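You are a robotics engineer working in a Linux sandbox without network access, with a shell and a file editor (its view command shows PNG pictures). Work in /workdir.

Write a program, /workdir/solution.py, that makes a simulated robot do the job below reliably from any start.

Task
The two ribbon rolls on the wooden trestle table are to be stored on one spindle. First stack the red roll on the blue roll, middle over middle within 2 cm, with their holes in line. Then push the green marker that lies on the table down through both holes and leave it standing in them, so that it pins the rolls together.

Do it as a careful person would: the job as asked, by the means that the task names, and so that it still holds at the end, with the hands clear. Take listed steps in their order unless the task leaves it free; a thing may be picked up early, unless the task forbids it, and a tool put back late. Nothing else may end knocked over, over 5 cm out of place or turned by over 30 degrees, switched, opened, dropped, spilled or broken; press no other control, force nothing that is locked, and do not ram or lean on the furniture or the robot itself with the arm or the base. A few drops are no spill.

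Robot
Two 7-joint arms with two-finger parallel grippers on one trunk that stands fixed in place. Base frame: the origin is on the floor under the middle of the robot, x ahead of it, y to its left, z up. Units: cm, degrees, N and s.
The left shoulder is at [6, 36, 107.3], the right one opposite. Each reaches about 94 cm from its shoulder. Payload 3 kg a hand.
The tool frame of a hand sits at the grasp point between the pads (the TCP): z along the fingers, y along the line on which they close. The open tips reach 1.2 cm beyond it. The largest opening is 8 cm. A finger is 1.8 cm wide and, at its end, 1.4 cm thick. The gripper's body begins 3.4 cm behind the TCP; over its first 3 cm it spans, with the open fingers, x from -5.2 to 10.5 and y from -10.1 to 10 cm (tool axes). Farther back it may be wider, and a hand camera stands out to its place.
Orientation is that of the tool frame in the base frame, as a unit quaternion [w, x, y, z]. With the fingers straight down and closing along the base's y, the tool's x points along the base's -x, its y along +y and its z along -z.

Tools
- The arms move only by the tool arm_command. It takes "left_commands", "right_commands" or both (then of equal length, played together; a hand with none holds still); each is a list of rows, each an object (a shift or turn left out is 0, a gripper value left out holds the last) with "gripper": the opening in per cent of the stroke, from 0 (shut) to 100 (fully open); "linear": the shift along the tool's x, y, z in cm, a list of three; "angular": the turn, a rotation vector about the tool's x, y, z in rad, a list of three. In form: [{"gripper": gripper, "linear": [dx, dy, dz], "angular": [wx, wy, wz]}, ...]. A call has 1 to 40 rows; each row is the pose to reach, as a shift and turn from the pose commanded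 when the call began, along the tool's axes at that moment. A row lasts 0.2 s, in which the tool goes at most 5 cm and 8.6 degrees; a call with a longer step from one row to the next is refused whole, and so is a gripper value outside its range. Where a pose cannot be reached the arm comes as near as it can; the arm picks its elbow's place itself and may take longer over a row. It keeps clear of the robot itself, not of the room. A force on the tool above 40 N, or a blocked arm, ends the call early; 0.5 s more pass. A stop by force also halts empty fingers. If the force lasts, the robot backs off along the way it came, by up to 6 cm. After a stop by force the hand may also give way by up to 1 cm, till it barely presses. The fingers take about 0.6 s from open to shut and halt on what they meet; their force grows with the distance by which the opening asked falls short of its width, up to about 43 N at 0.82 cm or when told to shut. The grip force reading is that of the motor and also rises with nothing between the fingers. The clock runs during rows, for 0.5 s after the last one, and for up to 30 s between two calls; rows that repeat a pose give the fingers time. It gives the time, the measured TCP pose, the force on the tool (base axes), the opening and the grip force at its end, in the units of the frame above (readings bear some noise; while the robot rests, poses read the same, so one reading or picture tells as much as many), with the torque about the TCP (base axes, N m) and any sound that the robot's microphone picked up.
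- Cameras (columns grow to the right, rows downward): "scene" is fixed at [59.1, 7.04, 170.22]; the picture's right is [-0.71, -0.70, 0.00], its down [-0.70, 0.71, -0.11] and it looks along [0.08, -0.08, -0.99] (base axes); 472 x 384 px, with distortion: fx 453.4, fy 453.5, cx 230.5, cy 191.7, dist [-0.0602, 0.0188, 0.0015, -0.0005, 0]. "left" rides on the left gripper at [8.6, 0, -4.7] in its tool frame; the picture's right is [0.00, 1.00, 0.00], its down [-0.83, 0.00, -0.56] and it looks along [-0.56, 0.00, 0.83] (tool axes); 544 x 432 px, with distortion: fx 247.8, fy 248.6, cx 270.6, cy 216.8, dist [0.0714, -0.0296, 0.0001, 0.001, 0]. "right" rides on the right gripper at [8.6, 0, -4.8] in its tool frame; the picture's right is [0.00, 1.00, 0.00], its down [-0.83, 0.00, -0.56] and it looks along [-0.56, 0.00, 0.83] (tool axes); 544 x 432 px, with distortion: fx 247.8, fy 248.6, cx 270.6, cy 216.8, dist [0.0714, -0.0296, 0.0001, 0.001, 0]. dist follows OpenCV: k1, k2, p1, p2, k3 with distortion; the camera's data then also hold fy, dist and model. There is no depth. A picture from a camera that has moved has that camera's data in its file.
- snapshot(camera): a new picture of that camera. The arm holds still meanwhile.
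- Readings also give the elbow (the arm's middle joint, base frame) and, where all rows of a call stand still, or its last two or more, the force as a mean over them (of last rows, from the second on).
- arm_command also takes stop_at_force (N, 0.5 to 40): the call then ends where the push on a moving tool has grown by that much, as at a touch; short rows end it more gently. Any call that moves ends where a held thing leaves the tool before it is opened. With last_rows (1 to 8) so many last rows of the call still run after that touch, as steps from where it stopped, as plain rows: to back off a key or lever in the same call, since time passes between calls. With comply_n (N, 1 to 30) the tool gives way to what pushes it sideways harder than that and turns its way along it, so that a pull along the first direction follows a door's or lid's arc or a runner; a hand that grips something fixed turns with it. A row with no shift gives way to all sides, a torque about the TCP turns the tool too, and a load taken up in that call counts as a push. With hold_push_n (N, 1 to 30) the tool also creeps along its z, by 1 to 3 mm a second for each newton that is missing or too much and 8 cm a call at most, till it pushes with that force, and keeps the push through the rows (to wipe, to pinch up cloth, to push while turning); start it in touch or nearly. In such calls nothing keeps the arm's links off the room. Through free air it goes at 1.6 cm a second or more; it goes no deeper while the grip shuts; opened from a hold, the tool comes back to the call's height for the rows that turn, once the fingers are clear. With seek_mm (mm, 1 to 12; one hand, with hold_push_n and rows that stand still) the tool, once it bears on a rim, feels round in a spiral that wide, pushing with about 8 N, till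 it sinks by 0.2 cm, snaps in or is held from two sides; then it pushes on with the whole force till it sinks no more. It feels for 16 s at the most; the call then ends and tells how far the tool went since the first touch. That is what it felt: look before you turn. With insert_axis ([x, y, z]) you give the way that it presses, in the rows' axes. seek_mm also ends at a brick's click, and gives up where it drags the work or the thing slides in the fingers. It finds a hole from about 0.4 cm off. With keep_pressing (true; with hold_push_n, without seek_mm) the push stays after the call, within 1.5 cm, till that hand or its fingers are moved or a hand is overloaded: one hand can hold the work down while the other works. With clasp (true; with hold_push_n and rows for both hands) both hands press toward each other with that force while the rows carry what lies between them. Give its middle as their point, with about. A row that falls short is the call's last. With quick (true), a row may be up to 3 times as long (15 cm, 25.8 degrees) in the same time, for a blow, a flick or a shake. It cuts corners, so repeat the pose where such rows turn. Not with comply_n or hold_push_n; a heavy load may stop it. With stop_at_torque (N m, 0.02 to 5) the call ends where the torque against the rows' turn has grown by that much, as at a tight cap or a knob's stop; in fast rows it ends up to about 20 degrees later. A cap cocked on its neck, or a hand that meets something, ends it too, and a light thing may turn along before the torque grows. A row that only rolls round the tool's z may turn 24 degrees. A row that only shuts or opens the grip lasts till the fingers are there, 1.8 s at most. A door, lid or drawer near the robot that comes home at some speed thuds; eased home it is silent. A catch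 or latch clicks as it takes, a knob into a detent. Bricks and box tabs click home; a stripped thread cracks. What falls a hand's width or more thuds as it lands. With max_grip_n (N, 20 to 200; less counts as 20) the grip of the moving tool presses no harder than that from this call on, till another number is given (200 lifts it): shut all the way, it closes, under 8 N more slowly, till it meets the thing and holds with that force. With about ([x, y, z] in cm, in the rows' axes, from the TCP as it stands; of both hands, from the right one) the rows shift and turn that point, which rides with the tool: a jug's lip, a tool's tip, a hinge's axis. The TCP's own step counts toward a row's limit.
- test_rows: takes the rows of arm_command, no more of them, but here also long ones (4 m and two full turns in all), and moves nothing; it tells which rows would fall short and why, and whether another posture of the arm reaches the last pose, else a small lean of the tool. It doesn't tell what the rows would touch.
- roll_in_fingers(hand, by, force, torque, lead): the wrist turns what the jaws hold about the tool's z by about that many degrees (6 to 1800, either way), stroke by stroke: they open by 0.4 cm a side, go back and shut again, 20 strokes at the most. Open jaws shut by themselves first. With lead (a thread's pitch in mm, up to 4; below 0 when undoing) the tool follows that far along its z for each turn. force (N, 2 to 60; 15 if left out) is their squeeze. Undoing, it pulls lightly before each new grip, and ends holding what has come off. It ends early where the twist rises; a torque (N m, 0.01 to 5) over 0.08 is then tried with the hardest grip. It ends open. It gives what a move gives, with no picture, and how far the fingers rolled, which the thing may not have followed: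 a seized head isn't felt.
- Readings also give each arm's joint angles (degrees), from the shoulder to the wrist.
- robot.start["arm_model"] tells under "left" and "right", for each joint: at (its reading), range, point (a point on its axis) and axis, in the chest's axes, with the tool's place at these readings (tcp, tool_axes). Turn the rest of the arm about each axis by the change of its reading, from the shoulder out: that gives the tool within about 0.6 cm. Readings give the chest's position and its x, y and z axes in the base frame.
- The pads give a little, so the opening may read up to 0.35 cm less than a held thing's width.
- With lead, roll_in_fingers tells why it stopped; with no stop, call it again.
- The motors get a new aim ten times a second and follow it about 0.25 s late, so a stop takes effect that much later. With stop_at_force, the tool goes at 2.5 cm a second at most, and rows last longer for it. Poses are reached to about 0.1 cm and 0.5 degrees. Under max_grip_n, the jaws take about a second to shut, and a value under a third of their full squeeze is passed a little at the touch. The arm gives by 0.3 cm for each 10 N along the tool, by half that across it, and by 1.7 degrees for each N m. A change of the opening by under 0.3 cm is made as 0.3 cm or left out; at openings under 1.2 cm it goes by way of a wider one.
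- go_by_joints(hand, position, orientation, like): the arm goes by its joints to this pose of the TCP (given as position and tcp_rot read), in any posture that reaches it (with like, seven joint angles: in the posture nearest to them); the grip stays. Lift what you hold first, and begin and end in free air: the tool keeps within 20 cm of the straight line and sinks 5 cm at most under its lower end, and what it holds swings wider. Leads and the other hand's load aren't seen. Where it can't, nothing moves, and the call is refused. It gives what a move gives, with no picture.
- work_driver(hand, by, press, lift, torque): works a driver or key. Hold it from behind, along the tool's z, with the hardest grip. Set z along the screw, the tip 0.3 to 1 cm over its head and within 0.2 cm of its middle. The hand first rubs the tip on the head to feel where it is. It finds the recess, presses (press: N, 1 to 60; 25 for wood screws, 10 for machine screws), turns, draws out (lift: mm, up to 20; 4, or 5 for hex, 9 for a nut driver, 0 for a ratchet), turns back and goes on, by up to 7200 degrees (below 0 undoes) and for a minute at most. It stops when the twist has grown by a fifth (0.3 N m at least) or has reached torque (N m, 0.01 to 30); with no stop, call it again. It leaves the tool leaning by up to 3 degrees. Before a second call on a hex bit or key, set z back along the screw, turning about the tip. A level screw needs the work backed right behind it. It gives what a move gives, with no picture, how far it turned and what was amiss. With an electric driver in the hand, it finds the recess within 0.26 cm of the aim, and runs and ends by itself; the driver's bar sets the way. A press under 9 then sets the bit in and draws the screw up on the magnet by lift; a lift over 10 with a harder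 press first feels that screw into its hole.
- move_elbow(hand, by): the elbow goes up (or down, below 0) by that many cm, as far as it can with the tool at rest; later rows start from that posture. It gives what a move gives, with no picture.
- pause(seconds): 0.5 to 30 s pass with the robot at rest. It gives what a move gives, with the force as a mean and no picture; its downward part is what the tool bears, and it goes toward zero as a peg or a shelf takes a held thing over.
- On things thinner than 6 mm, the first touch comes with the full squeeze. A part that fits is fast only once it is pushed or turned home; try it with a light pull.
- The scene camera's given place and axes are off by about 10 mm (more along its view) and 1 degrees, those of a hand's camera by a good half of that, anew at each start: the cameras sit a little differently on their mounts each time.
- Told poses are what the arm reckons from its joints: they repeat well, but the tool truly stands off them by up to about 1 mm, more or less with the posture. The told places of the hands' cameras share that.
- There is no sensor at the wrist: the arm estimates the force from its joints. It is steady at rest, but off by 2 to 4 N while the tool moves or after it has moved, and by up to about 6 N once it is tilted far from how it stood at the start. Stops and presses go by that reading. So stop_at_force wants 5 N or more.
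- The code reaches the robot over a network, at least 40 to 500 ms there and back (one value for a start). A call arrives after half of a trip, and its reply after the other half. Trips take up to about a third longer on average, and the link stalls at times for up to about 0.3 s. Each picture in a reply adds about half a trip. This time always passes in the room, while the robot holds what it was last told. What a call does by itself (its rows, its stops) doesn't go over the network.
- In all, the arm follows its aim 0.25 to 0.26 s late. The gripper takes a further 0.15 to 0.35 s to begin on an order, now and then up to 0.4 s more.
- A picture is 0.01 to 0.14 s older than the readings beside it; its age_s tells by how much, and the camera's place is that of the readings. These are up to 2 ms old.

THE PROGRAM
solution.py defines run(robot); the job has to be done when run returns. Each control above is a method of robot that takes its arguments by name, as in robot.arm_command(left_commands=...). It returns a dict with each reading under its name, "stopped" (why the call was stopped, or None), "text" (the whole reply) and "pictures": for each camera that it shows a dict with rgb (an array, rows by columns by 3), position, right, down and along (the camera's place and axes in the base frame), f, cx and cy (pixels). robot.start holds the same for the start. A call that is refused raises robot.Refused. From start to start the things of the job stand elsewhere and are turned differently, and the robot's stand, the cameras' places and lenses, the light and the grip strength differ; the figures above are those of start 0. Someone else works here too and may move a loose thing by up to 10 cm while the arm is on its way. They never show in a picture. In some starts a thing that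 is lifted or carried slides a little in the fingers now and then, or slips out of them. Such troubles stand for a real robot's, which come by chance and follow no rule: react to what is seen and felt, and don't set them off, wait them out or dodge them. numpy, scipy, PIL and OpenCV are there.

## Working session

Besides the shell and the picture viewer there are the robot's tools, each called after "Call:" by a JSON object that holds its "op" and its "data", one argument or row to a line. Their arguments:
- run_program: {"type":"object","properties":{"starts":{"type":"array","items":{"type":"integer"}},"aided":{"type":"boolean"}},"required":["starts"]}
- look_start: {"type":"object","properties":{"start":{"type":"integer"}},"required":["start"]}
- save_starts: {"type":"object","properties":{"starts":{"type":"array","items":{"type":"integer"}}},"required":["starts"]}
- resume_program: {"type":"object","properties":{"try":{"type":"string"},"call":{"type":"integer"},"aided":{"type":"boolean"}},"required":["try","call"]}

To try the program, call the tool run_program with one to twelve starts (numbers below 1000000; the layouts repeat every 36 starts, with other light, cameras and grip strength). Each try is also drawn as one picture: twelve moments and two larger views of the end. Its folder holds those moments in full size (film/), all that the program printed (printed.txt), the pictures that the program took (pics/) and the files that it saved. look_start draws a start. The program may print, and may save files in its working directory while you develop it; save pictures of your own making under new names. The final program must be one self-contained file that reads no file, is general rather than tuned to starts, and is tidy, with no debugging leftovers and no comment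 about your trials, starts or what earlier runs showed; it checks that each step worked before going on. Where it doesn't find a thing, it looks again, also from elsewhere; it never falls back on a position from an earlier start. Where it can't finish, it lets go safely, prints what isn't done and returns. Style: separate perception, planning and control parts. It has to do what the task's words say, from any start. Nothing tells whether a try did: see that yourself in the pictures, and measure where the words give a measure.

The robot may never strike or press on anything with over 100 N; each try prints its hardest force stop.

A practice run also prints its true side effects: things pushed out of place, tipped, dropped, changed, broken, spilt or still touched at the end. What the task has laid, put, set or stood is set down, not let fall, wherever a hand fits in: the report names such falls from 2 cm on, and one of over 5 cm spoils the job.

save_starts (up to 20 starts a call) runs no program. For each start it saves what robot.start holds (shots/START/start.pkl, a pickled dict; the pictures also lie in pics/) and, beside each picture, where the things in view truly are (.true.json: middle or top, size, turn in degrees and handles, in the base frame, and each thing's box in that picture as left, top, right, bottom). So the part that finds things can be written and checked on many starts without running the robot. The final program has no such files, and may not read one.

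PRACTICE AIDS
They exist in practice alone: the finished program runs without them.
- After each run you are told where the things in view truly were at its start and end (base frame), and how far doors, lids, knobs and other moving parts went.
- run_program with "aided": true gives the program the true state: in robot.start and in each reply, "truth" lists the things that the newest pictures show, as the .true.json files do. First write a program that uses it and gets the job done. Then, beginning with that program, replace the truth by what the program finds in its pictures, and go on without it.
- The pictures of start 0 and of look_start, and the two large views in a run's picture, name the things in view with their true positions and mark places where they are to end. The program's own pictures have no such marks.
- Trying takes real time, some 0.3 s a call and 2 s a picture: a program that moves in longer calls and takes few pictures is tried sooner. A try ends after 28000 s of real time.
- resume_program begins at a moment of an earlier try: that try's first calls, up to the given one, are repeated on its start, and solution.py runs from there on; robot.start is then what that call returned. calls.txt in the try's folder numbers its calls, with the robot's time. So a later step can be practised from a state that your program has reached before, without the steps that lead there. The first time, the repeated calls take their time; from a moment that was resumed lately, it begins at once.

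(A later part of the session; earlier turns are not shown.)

```bash
cd /workdir; mkdir -p dev; cat > dev/summ.py <<'E'
import pickle, json, glob, os, numpy as np
for i in range(40):
    if not os.path.exists(f'shots/{i}'): continue
    s=pickle.load(open(f'shots/{i}/start.pkl','rb'))
    th={}
    t=json.load(open(f'shots/{i}/pics/000_scene.true.json'))['things']
    print(i,'L',s['left_position'],'R',s['right_position'],'chest',s['chest position'], 'cam',s['pictures']['scene']['position'], s['pictures']['scene']['along'])
    for x in t:
        if x['name'] in('ribbon roll','marker'): print('    ',x['name'],x['centre'],x['size'],x['yaw'],x['foot_top_z'],x.get('box'))
    print('    ',[ (x['name'],x['centre'][:2]) for x in t if x['name'] not in('ribbon roll','marker')])
E
python3 dev/summ.py
```

```text
0 L [61.1, 25.77, 109.34] R [50.79, -20.59, 101.8] chest [0.01, -0.01, 107.29] cam [ 59.1    7.04 170.22] [ 0.0771 -0.0786 -0.9939]
     ribbon roll [77.8, 17.1, 77.2] [6.8, 6.8, 2.4] 100.0 [76.0, 78.4] [122, 202, 157, 235]
     ribbon roll [89.2, 10.7, 77.2] [6.8, 6.8, 2.4] -166.0 [76.0, 78.4] [107, 142, 142, 176]
     marker [65.8, -9.5, 76.7] [1.7, 13.8, 1.4] 90.0 [76.0, 77.4] [247, 146, 295, 193]
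     [('tissue', [81.3, 38.9]), ('tissue box', [81.3, 38.9]), ('duct tape roll', [94.5, 34.1]), ('webcam', [94.6, 43.8])]
1 L [60.39, 25.37, 104.82] R [62.21, -18.85, 109.06] chest [0.02, -0.03, 107.31] cam [ 77.54  -2.03 165.36] [-0.2014 -0.009  -0.9795]
     ribbon roll [68.1, 8.7, 77.2] [6.8, 6.8, 2.4] -41.0 [76.0, 78.4] [264, 222, 301, 259]
     ribbon roll [81.4, 5.6, 77.2] [6.8, 6.8, 2.4] -159.0 [76.0, 78.4] [247, 292, 284, 330]
     marker [73.5, -12.6, 76.7] [1.7, 13.8, 1.4] -2.0 [76.0, 77.4] [134, 259, 207, 273]
     [('tissue', [84.8, 43.9]), ('tissue box', [84.8, 43.9]), ('duct tape roll', [98.2, 39.5])]
2 L [54.59, 22.0, 109.07] R [52.36, -18.59, 103.47] chest [0.0, 0.02, 107.31] cam [ 88.36  16.51 165.87] [-0.323  -0.1759 -0.9299]
     ribbon roll [82.2, 13.7, 77.2] [6.8, 6.8, 2.4] -154.0 [76.0, 78.4] [214, 287, 244, 318]
     ribbon roll [71.0, -2.3, 77.2] [6.8, 6.8, 2.4] 93.0 [76.0, 78.4] [180, 214, 208, 243]
     marker [61.2, -12.7, 76.7] [1.7, 13.8, 1.4] 123.0 [76.0, 77.4] [176, 155, 183, 204]
     [('tissue', [83.8, 32.1]), ('tissue box', [83.8, 32.1])]
3 L [49.55, 24.11, 108.41] R [51.46, -28.27, 100.97] chest [-0.02, -0.0, 107.3] cam [ 85.09 -13.28 173.21] [-0.1885  0.2339 -0.9538]
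     ribbon roll [87.0, 20.1, 77.2] [6.8, 6.8, 2.4] 179.0 [76.0, 78.4] [305, 203, 333, 230]
     ribbon roll [89.0, -15.2, 77.2] [6.8, 6.8, 2.4] -8.0 [76.0, 78.4] [225, 318, 254, 348]
     marker [65.3, -1.2, 76.7] [1.7, 13.8, 1.4] -165.0 [76.0, 77.4] [189, 204, 213, 252]
     []
4 L [48.02, 28.9, 109.47] R [40.52, -6.55, 108.24] chest [-0.01, -0.02, 107.32] cam [ 47.17   6.86 167.06] [ 0.1146  0.0314 -0.9929]
     ribbon roll [64.0, 22.7, 77.2] [6.8, 6.8, 2.4] 118.0 [76.0, 78.4] [164, 117, 199, 153]
     ribbon roll [60.8, 6.7, 77.2] [6.8, 6.8, 2.4] 110.0 [76.0, 78.4] [237, 154, 272, 190]
     marker [77.1, 0.8, 76.7] [1.7, 13.8, 1.4] 172.0 [76.0, 77.4] [273, 90, 336, 121]
     [('tissue', [73.5, 45.3]), ('tissue box', [73.5, 45.3])]
5 L [61.71, 26.68, 104.86] R [48.74, -23.92, 99.73] chest [-0.01, 0.01, 107.28] cam [ 67.94 -14.84 172.53] [-0.0661  0.1756 -0.9822]
     ribbon roll [88.4, 14.3, 77.2] [6.8, 6.8, 2.4] -81.0 [76.0, 78.4] [344, 178, 374, 208]
     ribbon roll [87.8, -3.1, 77.2] [6.8, 6.8, 2.4] 165.0 [76.0, 78.4] [318, 245, 350, 274]
     marker [61.1, -18.6, 76.7] [1.7, 13.8, 1.4] -124.0 [76.0, 77.4] [187, 256, 223, 307]
     [('tissue', [81.1, 37.5]), ('tissue box', [81.1, 37.5]), ('duct tape roll', [94.2, 32.5]), ('webcam', [94.5, 42.2]), ('cable box', [94.6, 37.0]), ('wooden box', [94.6, 37.0])]
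6 L [41.1, 59.14, 105.45] R [52.33, -26.78, 109.93] chest [0.0, 0.02, 107.3] cam [ 50.66   2.95 187.66] [ 0.1772 -0.1062 -0.9784]
     ribbon roll [87.9, 0.7, 77.2] [6.8, 6.8, 2.4] -146.0 [76.0, 78.4] [149, 139, 179, 168]
     ribbon roll [78.3, -19.0, 77.2] [6.8, 6.8, 2.4] 130.0 [76.0, 78.4] [241, 130, 270, 160]
     marker [65.2, -14.8, 76.7] [1.7, 13.8, 1.4] 23.0 [76.0, 77.4] [251, 177, 286, 225]
     []
7 L [57.96, 21.35, 103.27] R [56.38, -32.96, 107.6] chest [-0.01, 0.01, 107.31] cam [ 91.91  -4.86 170.08] [-0.2943 -0.0102 -0.9557]
     ribbon roll [91.2, 8.9, 77.2] [6.8, 6.8, 2.4] -12.0 [76.0, 78.4] [279, 301, 311, 333]
     ribbon roll [69.0, -10.3, 77.2] [6.8, 6.8, 2.4] -63.0 [76.0, 78.4] [197, 202, 226, 232]
     marker [80.1, -11.7, 76.7] [1.7, 13.8, 1.4] -3.0 [76.0, 77.4] [175, 259, 235, 270]
     [('tissue', [83.8, 34.6]), ('tissue box', [83.8, 34.6]), ('duct tape roll', [97.2, 30.1])]
8 L [65.96, 22.17, 101.66] R [62.66, -29.09, 105.94] chest [-0.01, -0.01, 107.32] cam [ 48.68   6.61 165.13] [ 0.0924 -0.1255 -0.9878]
     ribbon roll [66.2, 14.5, 77.2] [6.8, 6.8, 2.4] 102.0 [76.0, 78.4] [126, 215, 159, 246]
     ribbon roll [64.2, -10.9, 77.2] [6.8, 6.8, 2.4] 175.0 [76.0, 78.4] [207, 128, 238, 160]
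     marker [75.1, -13.6, 76.7] [1.7, 13.8, 1.4] -40.0 [76.0, 77.4] [161, 101, 222, 117]
     [('tissue', [80.5, 43.0]), ('tissue box', [80.5, 43.0]), ('duct tape roll', [94.1, 39.2]), ('trestle table drawer', [76.6, 7.2]), ('cable box', [94.0, 43.7]), ('webcam', [93.4, 48.9]), ('wooden box', [94.0, 43.7]), ('ballpoint pen', [103.9, 28.1]), ('ballpoint pen', [105.5, 31.0])]
9 L [58.08, 15.67, 109.92] R [53.38, -37.46, 106.45] chest [0.01, 0.0, 107.3] cam [ 94.04 -11.34 173.77] [-0.3675  0.0264 -0.9296]
     ribbon roll [85.8, 13.8, 77.2] [6.8, 6.8, 2.4] 137.0 [76.0, 78.4] [327, 294, 362, 329]
     ribbon roll [61.8, -18.5, 77.2] [6.8, 6.8, 2.4] 141.0 [76.0, 78.4] [170, 199, 201, 231]
     marker [76.0, -17.3, 76.7] [1.7, 13.8, 1.4] -122.0 [76.0, 77.4] [176, 249, 210, 307]
     [('tissue', [77.1, 36.3]), ('tissue box', [77.1, 36.3]), ('duct tape roll', [90.4, 31.6])]
10 L [59.46, 34.28, 108.27] R [67.73, -13.48, 100.36] chest [0.0, 0.01, 107.3] cam [ 61.48  14.19 171.35] [ 0.0752 -0.0584 -0.9955]
     ribbon roll [63.5, 23.8, 77.2] [6.8, 6.8, 2.4] -81.0 [76.0, 78.4] [183, 235, 209, 262]
     ribbon roll [90.7, 16.4, 77.2] [6.8, 6.8, 2.4] 93.0 [76.0, 78.4] [144, 138, 172, 164]
     marker [64.1, -4.6, 76.7] [1.7, 13.8, 1.4] -37.0 [76.0, 77.4] [254, 177, 305, 184]
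     [('tissue', [78.0, 45.8]), ('tissue box', [78.0, 45.8]), ('duct tape roll', [91.8, 42.8]), ('webcam', [90.6, 52.4]), ('trestle table drawer', [76.3, 9.8]), ('cable box', [91.5, 47.3]), ('letter', [107.2, -22.7]), ('wooden box', [91.5, 47.3])]
11 L [52.41, 27.23, 99.55] R [59.35, -15.98, 108.08] chest [0.01, 0.01, 107.3] cam [ 6.3020e+01 -3.0000e-02  1.6891e+02] [-0.0031  0.1448 -0.9895]
     ribbon roll [62.2, 23.4, 77.2] [6.8, 6.8, 2.4] -44.0 [76.0, 78.4] [202, 121, 237, 158]
     ribbon roll [70.0, 4.4, 77.2] [6.8, 6.8, 2.4] -141.0 [76.0, 78.4] [241, 219, 277, 255]
     marker [85.7, -0.3, 76.7] [1.7, 13.8, 1.4] 41.0 [76.0, 77.4] [316, 234, 367, 291]
     [('tissue', [74.3, 44.7]), ('tissue box', [74.3, 44.7]), ('duct tape roll', [88.2, 42.2]), ('webcam', [86.7, 51.8]), ('trestle table drawer', [73.7, 8.7]), ('cable box', [87.7, 46.6]), ('wooden box', [87.7, 46.6])]
12 L [59.18, 22.41, 104.16] R [53.81, -18.85, 101.18] chest [-0.03, -0.01, 107.31] cam [ 68.09  33.65 166.23] [-0.0136 -0.3022 -0.9531]
     ribbon roll [72.6, 29.1, 77.2] [6.8, 6.8, 2.4] -96.0 [76.0, 78.4] [187, 286, 221, 322]
     ribbon roll [85.7, -7.7, 77.2] [6.8, 6.8, 2.4] -6.0 [76.0, 78.4] [127, 123, 159, 155]
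     marker [63.4, -2.2, 76.7] [1.7, 13.8, 1.4] 47.0 [76.0, 77.4] [219, 141, 267, 180]
     [('tissue', [73.4, 46.1]), ('tissue box', [73.4, 46.1]), ('duct tape roll', [87.2, 43.5]), ('trestle table drawer', [72.7, 10.1]), ('webcam', [85.7, 53.1]), ('cable box', [86.8, 48.0]), ('wooden box', [86.8, 48.0])]
13 L [49.44, 13.94, 108.11] R [55.89, -27.95, 104.48] chest [-0.0, 0.01, 107.3] cam [ 85.97  -8.01 166.3 ] [-0.3422  0.0741 -0.9367]
     ribbon roll [69.1, 20.5, 77.2] [6.8, 6.8, 2.4] -128.0 [76.0, 78.4] [330, 241, 367, 276]
     ribbon roll [73.5, -13.1, 77.2] [6.8, 6.8, 2.4] 121.0 [76.0, 78.4] [169, 297, 205, 335]
     marker [63.1, -5.8, 76.7] [1.7, 13.8, 1.4] 149.0 [76.0, 77.4] [181, 243, 247, 269]
     []
14 L [60.07, 31.53, 100.46] R [49.82, -22.42, 101.16] chest [-0.0, -0.01, 107.31] cam [ 69.3   19.69 167.19] [-0.1203 -0.1947 -0.9734]
     ribbon roll [59.6, 13.1, 77.2] [6.8, 6.8, 2.4] 153.0 [76.0, 78.4] [250, 226, 287, 264]
     ribbon roll [80.6, 10.1, 77.2] [6.8, 6.8, 2.4] -107.0 [76.0, 78.4] [143, 270, 182, 308]
     marker [77.9, -10.8, 76.7] [1.7, 13.8, 1.4] 61.0 [76.0, 77.4] [88, 183, 159, 193]
     marker [101.4, 29.1, 83.3] [1.4, 1.6, 13.8] 3.0 [76.5, 90.0] None
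     [('tissue', [75.7, 43.3]), ('tissue box', [75.7, 43.3]), ('duct tape roll', [89.2, 39.3]), ('webcam', [88.7, 49.0]), ('cable box', [89.2, 43.8]), ('wooden box', [89.2, 43.8]), ('ballpoint pen', [98.9, 28.1]), ('trestle table drawer', [71.4, 7.5]), ('ballpoint pen', [100.5, 30.9]), ('book', [101.9, 43.9])]
15 L [50.14, 28.08, 109.83] R [58.85, -17.15, 103.89] chest [0.01, 0.01, 107.3] cam [ 64.12  12.22 166.46] [-0.1471 -0.0288 -0.9887]
     ribbon roll [59.2, 25.1, 77.2] [6.8, 6.8, 2.4] 42.0 [76.0, 78.4] [277, 227, 314, 263]
     ribbon roll [72.3, 13.5, 77.2] [6.8, 6.8, 2.4] -35.0 [76.0, 78.4] [206, 284, 242, 322]
     marker [60.2, -3.0, 76.7] [1.7, 13.8, 1.4] 13.0 [76.0, 77.4] [116, 219, 187, 230]
     [('tissue', [76.5, 46.7]), ('tissue box', [76.5, 46.7])]
16 L [52.97, 24.85, 100.62] R [56.37, -21.51, 106.89] chest [-0.0, 0.01, 107.31] cam [ 65.33  -4.89 170.44] [-0.0435  0.1296 -0.9906]
     ribbon roll [81.8, 16.3, 77.2] [6.8, 6.8, 2.4] 177.0 [76.0, 78.4] [343, 167, 381, 203]
     ribbon roll [62.5, 5.4, 77.2] [6.8, 6.8, 2.4] 48.0 [76.0, 78.4] [230, 186, 267, 222]
     marker [82.0, 5.0, 76.7] [1.7, 13.8, 1.4] 39.0 [76.0, 77.4] [328, 207, 357, 276]
     [('tissue', [74.1, 46.7]), ('tissue box', [74.1, 46.7]), ('duct tape roll', [87.8, 43.5]), ('trestle table drawer', [71.8, 10.7])]
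17 L [61.58, 26.51, 107.6] R [46.86, -22.05, 108.88] chest [0.0, -0.0, 107.29] cam [ 63.15  19.06 171.18] [ 0.0624 -0.3141 -0.9473]
     ribbon roll [84.9, 9.0, 77.2] [6.8, 6.8, 2.4] -123.0 [76.0, 78.4] [106, 250, 144, 287]
     ribbon roll [79.5, -8.3, 77.2] [6.8, 6.8, 2.4] -31.0 [76.0, 78.4] [154, 173, 189, 208]
     marker [72.1, -18.9, 76.7] [1.7, 13.8, 1.4] 110.0 [76.0, 77.4] [185, 144, 250, 158]
     [('tissue', [75.4, 39.3]), ('tissue box', [75.4, 39.3]), ('duct tape roll', [89.0, 35.6]), ('cable box', [88.8, 40.1]), ('wooden box', [88.8, 40.1]), ('ballpoint pen', [98.9, 24.7])]
18 L [56.99, 31.8, 107.35] R [62.25, -14.14, 104.13] chest [-0.0, -0.01, 107.3] cam [ 52.51  17.4  175.14] [ 0.1312 -0.0468 -0.9902]
     ribbon roll [86.6, 32.4, 77.2] [6.8, 6.8, 2.4] -42.0 [76.0, 78.4] [88, 107, 123, 143]
     ribbon roll [65.8, 10.3, 77.2] [6.8, 6.8, 2.4] -154.0 [76.0, 78.4] [222, 164, 256, 198]
     marker [71.9, -5.3, 76.7] [1.7, 13.8, 1.4] -113.0 [76.0, 77.4] [294, 97, 304, 162]
     [('tissue', [74.5, 49.1]), ('tissue box', [74.5, 49.1]), ('duct tape roll', [88.3, 46.4]), ('webcam', [86.9, 56.0]), ('cable box', [87.9, 50.9])]
19 L [55.41, 23.26, 102.56] R [63.09, -26.43, 103.71] chest [0.0, -0.0, 107.3] cam [ 74.41 -12.81 170.94] [-0.0628  0.1528 -0.9863]
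     ribbon roll [90.5, 8.4, 77.2] [6.8, 6.8, 2.4] -112.0 [76.0, 78.4] [329, 183, 365, 218]
     ribbon roll [66.3, -1.4, 77.2] [6.8, 6.8, 2.4] -43.0 [76.0, 78.4] [202, 182, 235, 217]
     marker [82.3, -10.4, 76.7] [1.7, 13.8, 1.4] 156.0 [76.0, 77.4] [249, 247, 300, 297]
     [('tissue', [83.4, 41.7]), ('tissue box', [83.4, 41.7])]
20 L [43.55, 34.45, 107.26] R [54.79, -3.81, 99.88] chest [-0.01, -0.02, 107.3] cam [ 56.35  11.29 166.13] [-0.0433 -0.011  -0.999 ]
     ribbon roll [59.2, 28.7, 77.2] [6.8, 6.8, 2.4] 32.0 [76.0, 78.4] [291, 239, 330, 278]
     ribbon roll [64.2, 18.5, 77.2] [6.8, 6.8, 2.4] -9.0 [76.0, 78.4] [231, 253, 269, 291]
     marker [59.9, -3.5, 76.7] [1.7, 13.8, 1.4] 60.0 [76.0, 77.4] [113, 203, 161, 246]
     [('trestle table drawer', [71.3, 10.7]), ('tissue', [73.6, 46.7]), ('tissue box', [73.6, 46.7])]
21 L [57.63, 26.16, 100.3] R [52.7, -19.12, 109.71] chest [0.01, 0.0, 107.31] cam [ 64.19   4.89 169.56] [-0.1193 -0.0356 -0.9922]
     ribbon roll [61.2, 15.7, 77.2] [6.8, 6.8, 2.4] -115.0 [76.0, 78.4] [268, 227, 298, 258]
     ribbon roll [59.2, -9.1, 77.2] [6.8, 6.8, 2.4] 156.0 [76.0, 78.4] [167, 189, 197, 219]
     marker [82.6, -7.1, 76.7] [1.7, 13.8, 1.4] -18.0 [76.0, 77.4] [136, 286, 187, 323]
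     marker [98.7, 32.3, 83.3] [1.4, 1.6, 13.8] 9.0 [76.5, 90.0] None
     [('tissue', [71.7, 44.1]), ('tissue box', [71.7, 44.1]), ('duct tape roll', [85.6, 41.4]), ('webcam', [84.1, 51.0]), ('cable box', [85.1, 45.8]), ('wooden box', [85.1, 45.8]), ('trestle table drawer', [70.7, 8.0]), ('ballpoint pen', [96.3, 31.1]), ('ballpoint pen', [97.6, 34.1])]
22 L [59.98, 11.65, 104.06] R [54.74, -40.17, 101.38] chest [0.0, 0.0, 107.31] cam [ 30.93 -20.61 166.68] [ 0.3576  0.1603 -0.92  ]
     ribbon roll [58.7, 3.6, 77.2] [6.8, 6.8, 2.4] -127.0 [76.0, 78.4] [156, 183, 190, 218]
     ribbon roll [76.2, -29.0, 77.2] [6.8, 6.8, 2.4] -136.0 [76.0, 78.4] [328, 174, 363, 207]
     marker [64.9, -15.1, 76.7] [1.7, 13.8, 1.4] -94.0 [76.0, 77.4] [251, 183, 283, 238]
     [('tissue', [79.1, 29.4]), ('tissue box', [79.1, 29.4]), ('duct tape roll', [92.2, 24.0]), ('webcam', [92.7, 33.8]), ('cable box', [92.6, 28.5]), ('trestle table drawer', [71.1, -5.8]), ('wooden box', [92.6, 28.5]), ('letter', [95.9, -43.2])]
23 L [50.4, 26.94, 99.56] R [51.57, -16.8, 104.78] chest [-0.0, 0.01, 107.3] cam [101.92  12.93 197.65] [-0.3375 -0.0562 -0.9396]
     ribbon roll [66.5, 26.4, 77.2] [6.8, 6.8, 2.4] 127.0 [76.0, 78.4] [286, 220, 313, 248]
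     ribbon roll [87.7, -0.8, 77.2] [6.8, 6.8, 2.4] -114.0 [76.0, 78.4] [169, 285, 196, 314]
     marker [62.7, -0.9, 76.7] [1.7, 13.8, 1.4] -81.0 [76.0, 77.4] [195, 182, 203, 232]
     [('tissue', [73.3, 53.6]), ('tissue box', [73.3, 53.6]), ('trestle table drawer', [73.0, 17.6])]
24 L [53.1, 29.02, 101.5] R [54.52, -19.56, 104.17] chest [-0.0, 0.0, 107.29] cam [ 65.71  27.58 163.35] [ 0.0011 -0.2974 -0.9548]
     ribbon roll [78.4, 19.5, 77.2] [6.8, 6.8, 2.4] -169.0 [76.0, 78.4] [147, 270, 187, 311]
     ribbon roll [77.3, 5.4, 77.2] [6.8, 6.8, 2.4] -42.0 [76.0, 78.4] [157, 193, 195, 232]
     marker [75.0, -7.4, 76.7] [1.7, 13.8, 1.4] 90.0 [76.0, 77.4] [154, 145, 226, 155]
     [('tissue', [76.5, 39.3]), ('tissue box', [76.5, 39.3]), ('duct tape roll', [90.0, 35.1]), ('webcam', [89.6, 44.8]), ('cable box', [90.1, 39.6]), ('wooden box', [90.1, 39.6])]
25 L [46.69, 30.46, 103.51] R [65.64, -19.66, 101.58] chest [-0.01, 0.0, 107.3] cam [ 65.67 -12.34 169.05] [ 0.018  0.254 -0.967]
     ribbon roll [83.8, 19.5, 77.2] [6.8, 6.8, 2.4] 145.0 [76.0, 78.4] [282, 128, 318, 164]
     ribbon roll [74.1, 5.1, 77.2] [6.8, 6.8, 2.4] 100.0 [76.0, 78.4] [240, 201, 276, 239]
     marker [83.2, -4.9, 76.7] [1.7, 13.8, 1.4] -171.0 [76.0, 77.4] [299, 234, 323, 305]
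     [('tissue', [70.1, 52.1]), ('tissue box', [70.1, 52.1]), ('letter', [102.3, -15.1]), ('folder', [108.0, -14.9]), ('folder', [108.0, -14.9]), ('folder', [108.0, -14.9]), ('duct tape roll', [84.0, 49.7])]
26 L [60.54, -0.28, 101.96] R [42.39, -52.09, 100.69] chest [0.01, -0.0, 107.32] cam [ 60.31  -2.7  165.15] [-0.0949 -0.4493 -0.8883]
     ribbon roll [72.1, -33.2, 77.2] [6.8, 6.8, 2.4] -150.0 [76.0, 78.4] [126, 249, 164, 287]
     ribbon roll [72.2, -48.8, 77.2] [6.8, 6.8, 2.4] 112.0 [76.0, 78.4] [117, 178, 153, 214]
     marker [55.5, -36.3, 76.7] [1.7, 13.8, 1.4] 148.0 [76.0, 77.4] [215, 206, 244, 270]
     [('tissue', [85.1, -20.9]), ('trestle table drawer', [57.7, -44.2]), ('tissue box', [85.1, -20.9]), ('letter', [55.1, -89.0]), ('cassette radio tuning dial', [72.4, -80.1])]
27 L [59.13, 14.84, 103.73] R [50.7, -24.51, 106.35] chest [-0.01, -0.02, 107.3] cam [ 69.34  -7.17 166.99] [-0.1201  0.0659 -0.9906]
     ribbon roll [63.2, 8.0, 77.2] [6.8, 6.8, 2.4] 104.0 [76.0, 78.4] [257, 177, 287, 207]
     ribbon roll [82.3, -9.8, 77.2] [6.8, 6.8, 2.4] 108.0 [76.0, 78.4] [230, 286, 260, 319]
     marker [70.8, -10.8, 76.7] [1.7, 13.8, 1.4] 146.0 [76.0, 77.4] [188, 252, 247, 264]
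     [('tissue', [83.2, 33.8]), ('tissue box', [83.2, 33.8]), ('duct tape roll', [96.2, 28.5]), ('trestle table drawer', [75.1, -1.3])]
28 L [54.97, 27.29, 100.16] R [59.52, -16.67, 110.27] chest [0.01, -0.0, 107.29] cam [ 53.21  20.13 170.32] [ 0.25   -0.1846 -0.9505]
     ribbon roll [77.4, 33.0, 77.2] [6.8, 6.8, 2.4] 101.0 [76.0, 78.4] [94, 256, 130, 291]
     ribbon roll [68.5, -0.4, 77.2] [6.8, 6.8, 2.4] -64.0 [76.0, 78.4] [250, 198, 283, 232]
     marker [85.1, -0.6, 76.7] [1.7, 13.8, 1.4] 128.0 [76.0, 77.4] [192, 149, 252, 168]
     [('tissue', [75.7, 52.1]), ('tissue box', [75.7, 52.1]), ('trestle table drawer', [75.1, 16.0]), ('duct tape roll', [89.5, 49.5])]
29 L [61.25, 32.74, 108.31] R [52.61, -21.02, 102.6] chest [-0.01, 0.01, 107.3] cam [ 71.97  11.74 169.99] [-0.1147 -0.0887 -0.9894]
     ribbon roll [66.0, 20.2, 77.2] [6.8, 6.8, 2.4] 20.0 [76.0, 78.4] [261, 252, 299, 289]
     ribbon roll [89.1, -0.5, 77.2] [6.8, 6.8, 2.4] 65.0 [76.0, 78.4] [97, 284, 136, 322]
     marker [70.8, -3.4, 76.7] [1.7, 13.8, 1.4] 67.0 [76.0, 77.4] [134, 196, 199, 234]
     [('tissue', [79.3, 43.9]), ('tissue box', [79.3, 43.9]), ('duct tape roll', [93.0, 41.0]), ('webcam', [91.8, 50.6]), ('cable box', [92.7, 45.4]), ('wooden box', [92.7, 45.4])]
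30 L [56.66, 27.88, 106.11] R [49.28, -23.98, 109.13] chest [0.0, 0.02, 107.3] cam [ 69.94  14.37 167.01] [-0.1761 -0.1887 -0.9661]
     ribbon roll [60.6, 14.3, 77.2] [6.8, 6.8, 2.4] -133.0 [76.0, 78.4] [248, 277, 287, 316]
     ribbon roll [59.2, -0.5, 77.2] [6.8, 6.8, 2.4] 162.0 [76.0, 78.4] [199, 214, 236, 252]
     marker [75.4, -13.6, 76.7] [1.7, 13.8, 1.4] 111.0 [76.0, 77.4] [89, 208, 129, 275]
     [('tissue', [76.4, 36.6]), ('tissue box', [76.4, 36.6]), ('duct tape roll', [89.7, 32.0]), ('webcam', [89.7, 41.7]), ('cable box', [89.9, 36.5]), ('wooden box', [89.9, 36.5])]
31 L [53.59, 16.4, 109.8] R [57.1, -28.86, 104.74] chest [-0.02, 0.02, 107.3] cam [ 67.94 -14.51 167.54] [-0.1135  0.1466 -0.9827]
     ribbon roll [66.6, 10.1, 77.2] [6.8, 6.8, 2.4] 92.0 [76.0, 78.4] [285, 166, 318, 198]
     ribbon roll [59.3, -2.2, 77.2] [6.8, 6.8, 2.4] -146.0 [76.0, 78.4] [224, 190, 256, 223]
     marker [76.0, -19.5, 76.7] [1.7, 13.8, 1.4] 62.0 [76.0, 77.4] [236, 290, 268, 353]
     [('tissue', [80.0, 33.3]), ('tissue box', [80.0, 33.3])]
32 L [48.07, -7.01, 100.18] R [39.21, -43.62, 107.1] chest [-0.01, -0.02, 107.3] cam [ 68.33 -40.86 170.03] [-0.2109 -0.0838 -0.9739]
     ribbon roll [71.3, -42.6, 77.2] [6.8, 6.8, 2.4] -172.0 [76.0, 78.4] [193, 293, 226, 328]
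     ribbon roll [43.0, -52.7, 77.2] [6.8, 6.8, 2.4] 64.0 [76.0, 78.4] [201, 155, 231, 187]
     marker [65.4, -62.6, 76.7] [1.7, 13.8, 1.4] 154.0 [76.0, 77.4] [113, 224, 155, 272]
     []
33 L [55.96, 25.91, 105.02] R [49.83, -13.22, 107.06] chest [-0.01, -0.02, 107.31] cam [ 57.67  -3.15 168.3 ] [ 0.1946  0.1103 -0.9747]
     ribbon roll [80.2, 25.6, 77.2] [6.8, 6.8, 2.4] 129.0 [76.0, 78.4] [134, 98, 170, 135]
     ribbon roll [75.0, 8.6, 77.2] [6.8, 6.8, 2.4] -115.0 [76.0, 78.4] [194, 162, 230, 199]
     marker [80.9, -5.3, 76.7] [1.7, 13.8, 1.4] -164.0 [76.0, 77.4] [256, 181, 325, 203]
     [('tissue', [78.7, 43.3]), ('tissue box', [78.7, 43.3]), ('duct tape roll', [92.0, 38.7])]
34 L [51.74, 23.93, 104.76] R [57.16, -21.78, 103.59] chest [0.0, 0.02, 107.3] cam [ 38.44   6.52 162.73] [ 0.3761 -0.1032 -0.9208]
     ribbon roll [85.9, 12.5, 77.2] [6.8, 6.8, 2.4] 88.0 [76.0, 78.4] [132, 133, 166, 169]
     ribbon roll [77.7, -14.6, 77.2] [6.8, 6.8, 2.4] 162.0 [76.0, 78.4] [271, 138, 306, 174]
     marker [68.5, 1.2, 76.7] [1.7, 13.8, 1.4] -164.0 [76.0, 77.4] [192, 198, 255, 235]
     [('tissue', [77.5, 43.5]), ('tissue box', [77.5, 43.5])]
35 L [50.68, 25.03, 103.33] R [58.57, -18.8, 108.11] chest [0.0, -0.0, 107.3] cam [ 59.77  -0.71 171.92] [ 0.0167  0.0664 -0.9977]
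     ribbon roll [63.0, 17.1, 77.2] [6.8, 6.8, 2.4] -96.0 [76.0, 78.4] [221, 116, 252, 149]
     ribbon roll [89.2, 9.2, 77.2] [6.8, 6.8, 2.4] 104.0 [76.0, 78.4] [341, 119, 373, 151]
     marker [76.3, -16.0, 76.7] [1.7, 13.8, 1.4] 89.0 [76.0, 77.4] [302, 249, 363, 269]
     [('tissue', [82.0, 36.2]), ('tissue box', [82.0, 36.2])]
36 L [50.97, 28.65, 99.75] R [59.05, -19.0, 108.46] chest [0.01, -0.01, 107.32] cam [ 95.24  -1.71 164.44] [-0.3557  0.0712 -0.9319]
     ribbon roll [77.8, 17.1, 77.2] [6.8, 6.8, 2.4] 100.0 [76.0, 78.4] [283, 242, 318, 277]
     ribbon roll [89.2, 10.7, 77.2] [6.8, 6.8, 2.4] -166.0 [76.0, 78.4] [262, 304, 300, 342]
     marker [65.8, -9.5, 76.7] [1.7, 13.8, 1.4] 90.0 [76.0, 77.4] [154, 195, 168, 259]
     [('tissue', [81.3, 38.9]), ('tissue box', [81.3, 38.9])]
37 L [54.86, 25.1, 109.64] R [60.56, -24.18, 103.1] chest [0.01, -0.02, 107.31] cam [ 43.71   9.84 164.79] [ 0.2427 -0.1521 -0.9581]
     ribbon roll [68.1, 8.7, 77.2] [6.8, 6.8, 2.4] -41.0 [76.0, 78.4] [138, 200, 177, 239]
     ribbon roll [81.4, 5.6, 77.2] [6.8, 6.8, 2.4] -159.0 [76.0, 78.4] [118, 136, 156, 173]
     marker [73.5, -12.6, 76.7] [1.7, 13.8, 1.4] -2.0 [76.0, 77.4] [207, 125, 268, 160]
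     [('tissue', [84.8, 43.9])]
38 L [49.79, 22.53, 107.73] R [59.07, -24.0, 109.4] chest [0.0, -0.01, 107.29] cam [ 55.73  -3.34 173.48] [ 0.0585  0.0567 -0.9967]
     ribbon roll [82.2, 13.7, 77.2] [6.8, 6.8, 2.4] -154.0 [76.0, 78.4] [240, 94, 268, 123]
     ribbon roll [71.0, -2.3, 77.2] [6.8, 6.8, 2.4] 93.0 [76.0, 78.4] [254, 171, 283, 200]
     marker [61.2, -12.7, 76.7] [1.7, 13.8, 1.4] 123.0 [76.0, 77.4] [262, 217, 278, 274]
     [('tissue', [83.8, 32.1])]
39 L [57.27, 27.32, 104.2] R [50.5, -24.39, 106.69] chest [-0.01, -0.01, 107.29] cam [ 90.91   7.21 169.75] [-0.2961 -0.0619 -0.9531]
     ribbon roll [87.0, 20.1, 77.2] [6.8, 6.8, 2.4] 179.0 [76.0, 78.4] [281, 301, 315, 335]
     ribbon roll [89.0, -15.2, 77.2] [6.8, 6.8, 2.4] -8.0 [76.0, 78.4] [119, 277, 152, 310]
     marker [65.3, -1.3, 76.7] [1.7, 13.8, 1.4] -165.0 [76.0, 77.4] [191, 199, 250, 209]
     [('tissue', [84.3, 39.8]), ('tissue box', [84.3, 39.8]), ('duct tape roll', [97.7, 35.5])]
```

```bash
cd /workdir; cat > dev/mont.py <<'E'
import pickle, numpy as np, cv2, sys
def load(i): return pickle.load(open(f'/workdir/shots/{i}/start.pkl','rb'))
if __name__=='__main__':
    for n,rng in enumerate([range(0,12),range(12,24),range(24,36)]):
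        ims=[]
        for i in rng:
            im=load(i)['pictures']['scene']['rgb'][:,:,::-1].copy()
            im=cv2.resize(im,(472,384))
            cv2.putText(im,str(i),(5,25),0,0.9,(0,255,255),2)
            ims.append(im)
        cv2.imwrite(f'dev/m{n}.png',np.vstack([np.hstack(ims[r*4:r*4+4]) for r in range(3)]))
E
python3 dev/mont.py; python3 -c "
import sys; sys.path.insert(0,'dev')
from mont import load
for i in range(0,40,3):
    s=load(i)
    print(i,[(c,p['rgb'].shape,p['f'],p['cx'],p['cy'],list(p['dist']),p['model']) for c,p in s['pictures'].items() if c!='right'], s['left_tcp_rot'],s['right_tcp_rot'])
" | sed 's/np.float64//g'
```

```text
0 [('scene', (384, 472, 3), 453.4, 230.5, 191.7, [(-0.0602), (0.0188), (0.0015), (-0.0005), (0.0)], 'radial'), ('left', (432, 544, 3), 247.8, 270.6, 216.8, [(0.0714), (-0.0296), (0.0001), (0.001), (0.0)], 'radial')] [0.0, 0.0, 1.0, 0.0] [0.0, 0.0, 1.0, 0.0]
3 [('scene', (384, 472, 3), 382.4, 230.5, 191.7, [(-0.0602), (0.0188), (0.0015), (-0.0005), (0.0)], 'radial'), ('left', (432, 544, 3), 247.8, 270.6, 216.8, [(0.0714), (-0.0296), (0.0001), (0.001), (0.0)], 'radial')] [0.0, 0.0, 1.0, 0.0] [0.0, 0.0, 1.0, 0.0]
6 [('scene', (384, 472, 3), 485.4, 230.5, 191.7, [(-0.0602), (0.0188), (0.0015), (-0.0005), (0.0)], 'radial'), ('left', (432, 544, 3), 247.8, 270.6, 216.8, [(0.0714), (-0.0296), (0.0001), (0.001), (0.0)], 'radial')] [0.0, 0.002, 1.0, 0.0] [0.0, 0.0, 1.0, 0.0]
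9 [('scene', (384, 472, 3), 435.4, 230.5, 191.7, [(-0.0602), (0.0188), (0.0015), (-0.0005), (0.0)], 'radial'), ('left', (432, 544, 3), 247.8, 270.6, 216.8, [(0.0714), (-0.0296), (0.0001), (0.001), (0.0)], 'radial')] [0.0, -0.001, 1.0, 0.0] [0.0, 0.0, 1.0, 0.0]
12 [('scene', (384, 472, 3), 426.3, 230.5, 191.7, [(-0.0602), (0.0188), (0.0015), (-0.0005), (0.0)], 'radial'), ('left', (432, 544, 3), 247.8, 270.6, 216.8, [(0.0714), (-0.0296), (0.0001), (0.001), (0.0)], 'radial')] [0.0, 0.0, 1.0, 0.0] [0.0, 0.0, 1.0, 0.0]
15 [('scene', (384, 472, 3), 459.3, 230.5, 191.7, [(-0.0602), (0.0188), (0.0015), (-0.0005), (0.0)], 'radial'), ('left', (432, 544, 3), 247.8, 270.6, 216.8, [(0.0714), (-0.0296), (0.0001), (0.001), (0.0)], 'radial')] [0.0, 0.0, 1.0, 0.0] [0.0, 0.001, 1.0, 0.001]
18 [('scene', (384, 472, 3), 481.6, 230.5, 191.7, [(-0.0602), (0.0188), (0.0015), (-0.0005), (0.0)], 'radial'), ('left', (432, 544, 3), 247.8, 270.6, 216.8, [(0.0714), (-0.0296), (0.0001), (0.001), (0.0)], 'radial')] [0.0, 0.0, 1.0, 0.0] [0.0, 0.001, 1.0, 0.0]
21 [('scene', (384, 472, 3), 397.7, 230.5, 191.7, [(-0.0602), (0.0188), (0.0015), (-0.0005), (0.0)], 'radial'), ('left', (432, 544, 3), 247.8, 270.6, 216.8, [(0.0714), (-0.0296), (0.0001), (0.001), (0.0)], 'radial')] [0.0, 0.0, 1.0, 0.0] [-0.001, 0.0, 1.0, 0.0]
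24 [('scene', (384, 472, 3), 485.4, 230.5, 191.7, [(-0.0602), (0.0188), (0.0015), (-0.0005), (0.0)], 'radial'), ('left', (432, 544, 3), 247.8, 270.6, 216.8, [(0.0714), (-0.0296), (0.0001), (0.001), (0.0)], 'radial')] [0.0, 0.001, 1.0, 0.0] [0.0, 0.0, 1.0, 0.0]
27 [('scene', (384, 472, 3), 382.4, 230.5, 191.7, [(-0.0602), (0.0188), (0.0015), (-0.0005), (0.0)], 'radial'), ('left', (432, 544, 3), 247.8, 270.6, 216.8, [(0.0714), (-0.0296), (0.0001), (0.001), (0.0)], 'radial')] [-0.001, -0.001, 1.0, 0.0] [0.0, 0.0, 1.0, 0.0]
30 [('scene', (384, 472, 3), 481.7, 230.5, 191.7, [(-0.0602), (0.0188), (0.0015), (-0.0005), (0.0)], 'radial'), ('left', (432, 544, 3), 247.8, 270.6, 216.8, [(0.0714), (-0.0296), (0.0001), (0.001), (0.0)], 'radial')] [0.001, 0.0, 1.0, 0.0] [0.0, 0.0, 1.0, 0.0]
33 [('scene', (384, 472, 3), 485.4, 230.5, 191.7, [(-0.0602), (0.0188), (0.0015), (-0.0005), (0.0)], 'radial'), ('left', (432, 544, 3), 247.8, 270.6, 216.8, [(0.0714), (-0.0296), (0.0001), (0.001), (0.0)], 'radial')] [0.0, 0.0, 1.0, 0.0] [0.0, 0.0, 1.0, 0.0]
36 [('scene', (384, 472, 3), 443.5, 230.5, 191.7, [(-0.0602), (0.0188), (0.0015), (-0.0005), (0.0)], 'radial'), ('left', (432, 544, 3), 247.8, 270.6, 216.8, [(0.0714), (-0.0296), (0.0001), (0.001), (0.0)], 'radial')] [-0.001, 0.0, 1.0, 0.0] [0.0, 0.0, 1.0, -0.001]
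39 [('scene', (384, 472, 3), 411.3, 230.5, 191.7, [(-0.0602), (0.0188), (0.0015), (-0.0005), (0.0)], 'radial'), ('left', (432, 544, 3), 247.8, 270.6, 216.8, [(0.0714), (-0.0296), (0.0001), (0.001), (0.0)], 'radial')] [0.0, 0.0, 1.0, 0.0] [0.0, 0.0, 1.0, 0.0]
```

View /workdir/dev/m0.png

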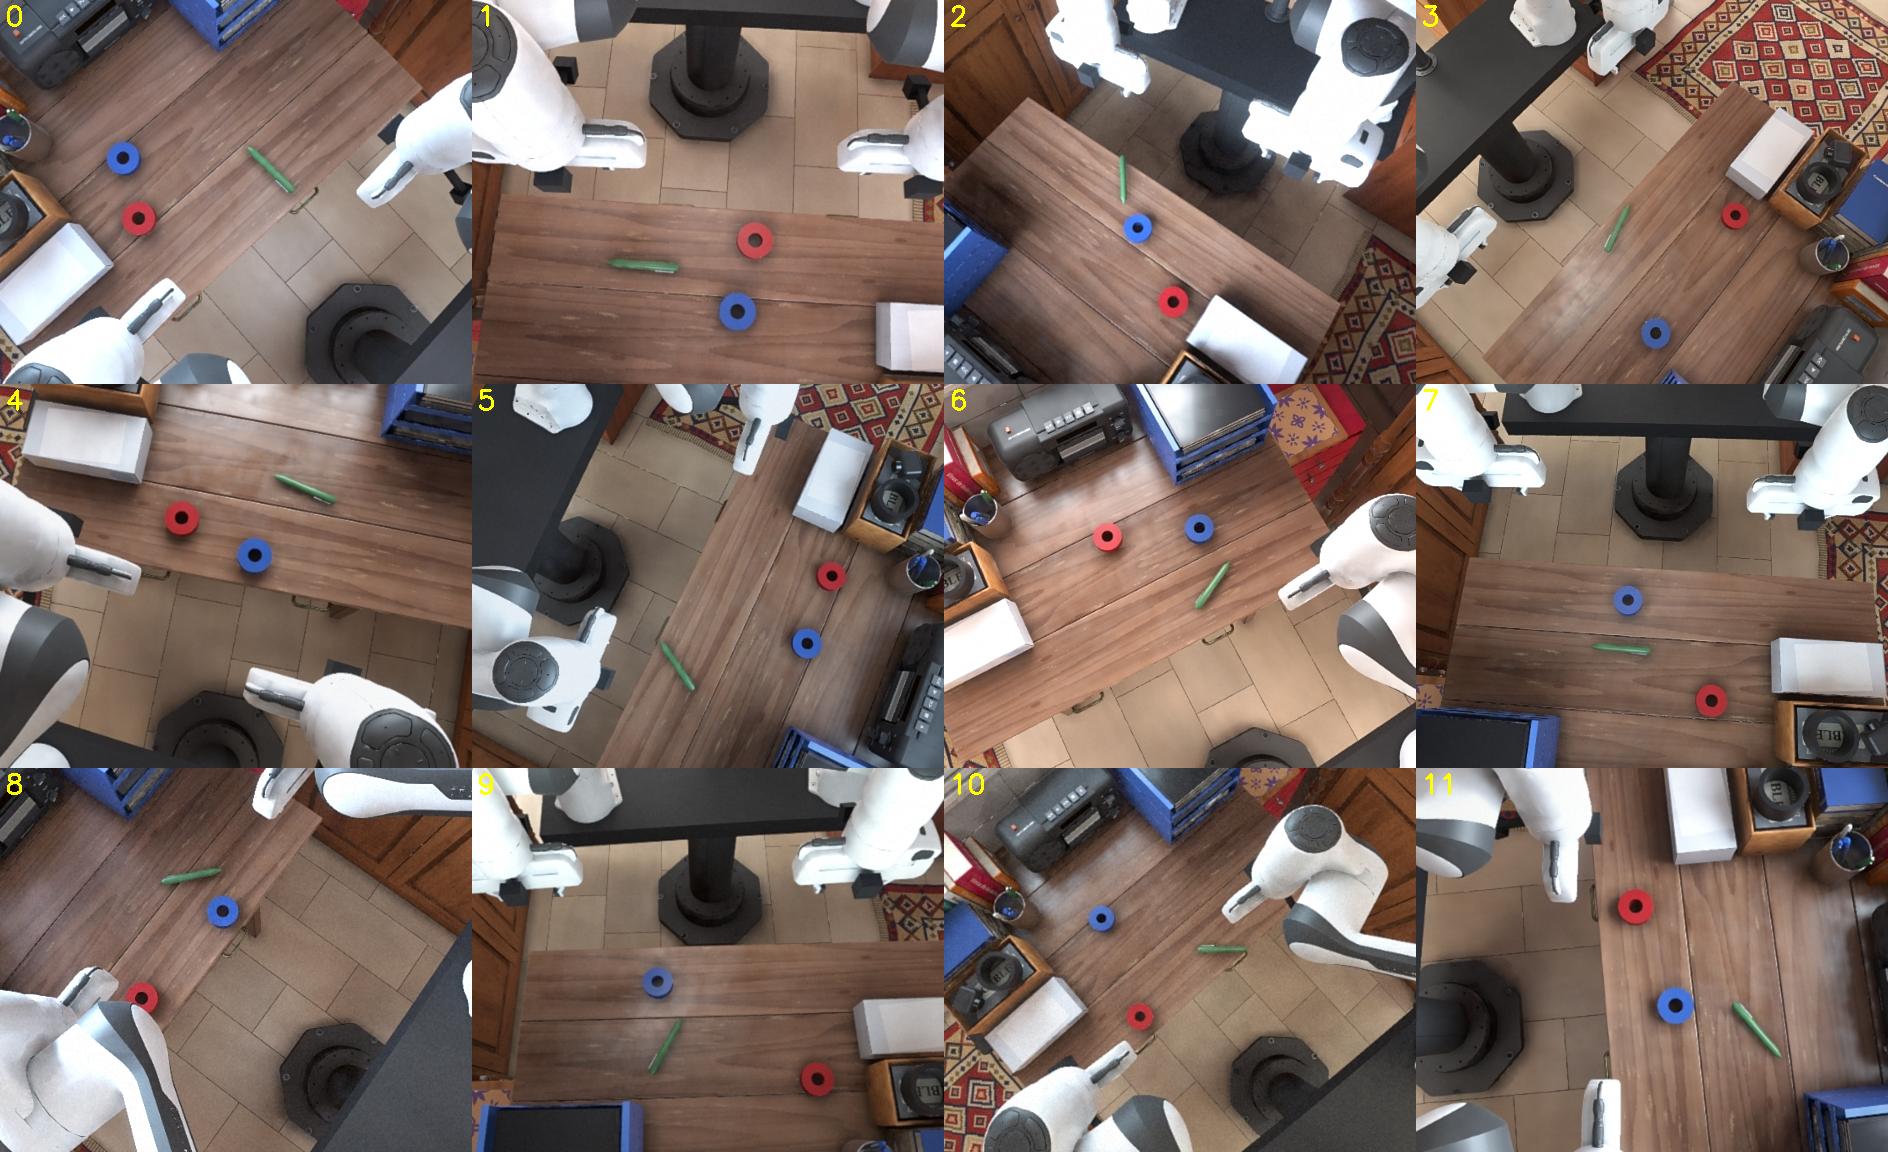

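View /workdir/dev/m2.png

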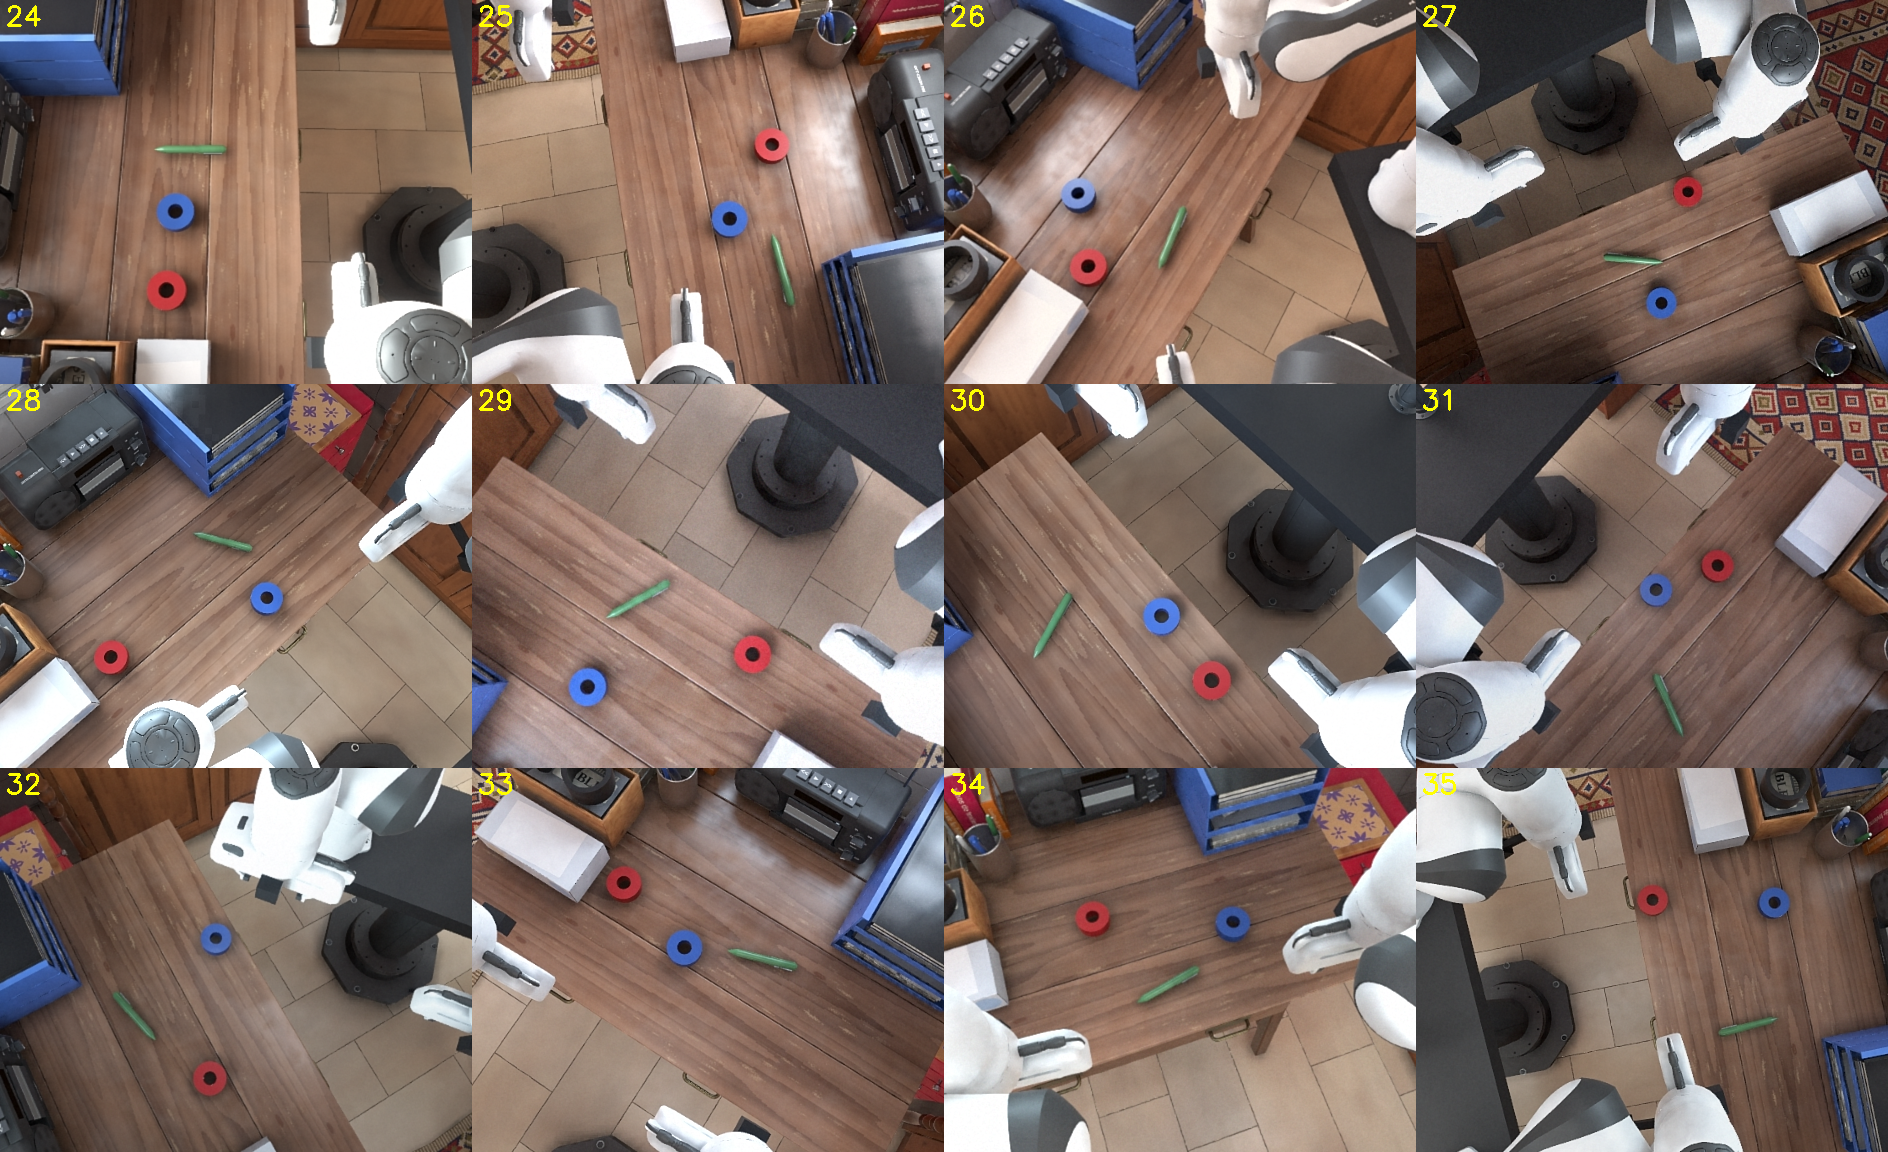

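```bash
cd /workdir; cat > dev/crops.py <<'E'
import sys; sys.path.insert(0,'/workdir/dev')
from mont import load
import json, cv2, numpy as np
out=[]
for i in range(36):
    s=load(i)
    for c in ('left','right'):
        t=json.load(open(f'shots/{i}/pics/000_{c}.true.json'))['things']
        for x in t:
            if x['name'] in('marker','ribbon roll') and x.get('box'):
                b=x['box']; 
                if b[0]<5 or b[1]<5 or b[2]>540 or b[3]>427: continue
                out.append((x['name'],max(b[2]-b[0],b[3]-b[1]),i,c,b))
ims=[]
for nm,n in(('marker',8),('ribbon roll',4)):
    for o in sorted([o for o in out if o[0]==nm],key=lambda o:-o[1])[:n]:
        im=load(o[2])['pictures'][o[3]]['rgb'][:,:,::-1]
        b=o[4]; cx,cy=(b[0]+b[2])/2,(b[1]+b[3])/2; w=o[1]+16
        cr=cv2.getRectSubPix(np.ascontiguousarray(im),(w,w),(cx,cy))
        ims.append(cv2.resize(cr,(400,400),interpolation=cv2.INTER_CUBIC))
cv2.imwrite('dev/c.png',np.vstack([np.hstack(ims[r*4:r*4+4]) for r in range(3)]))
E
python3 dev/crops.py
```

```text
(no output)
```

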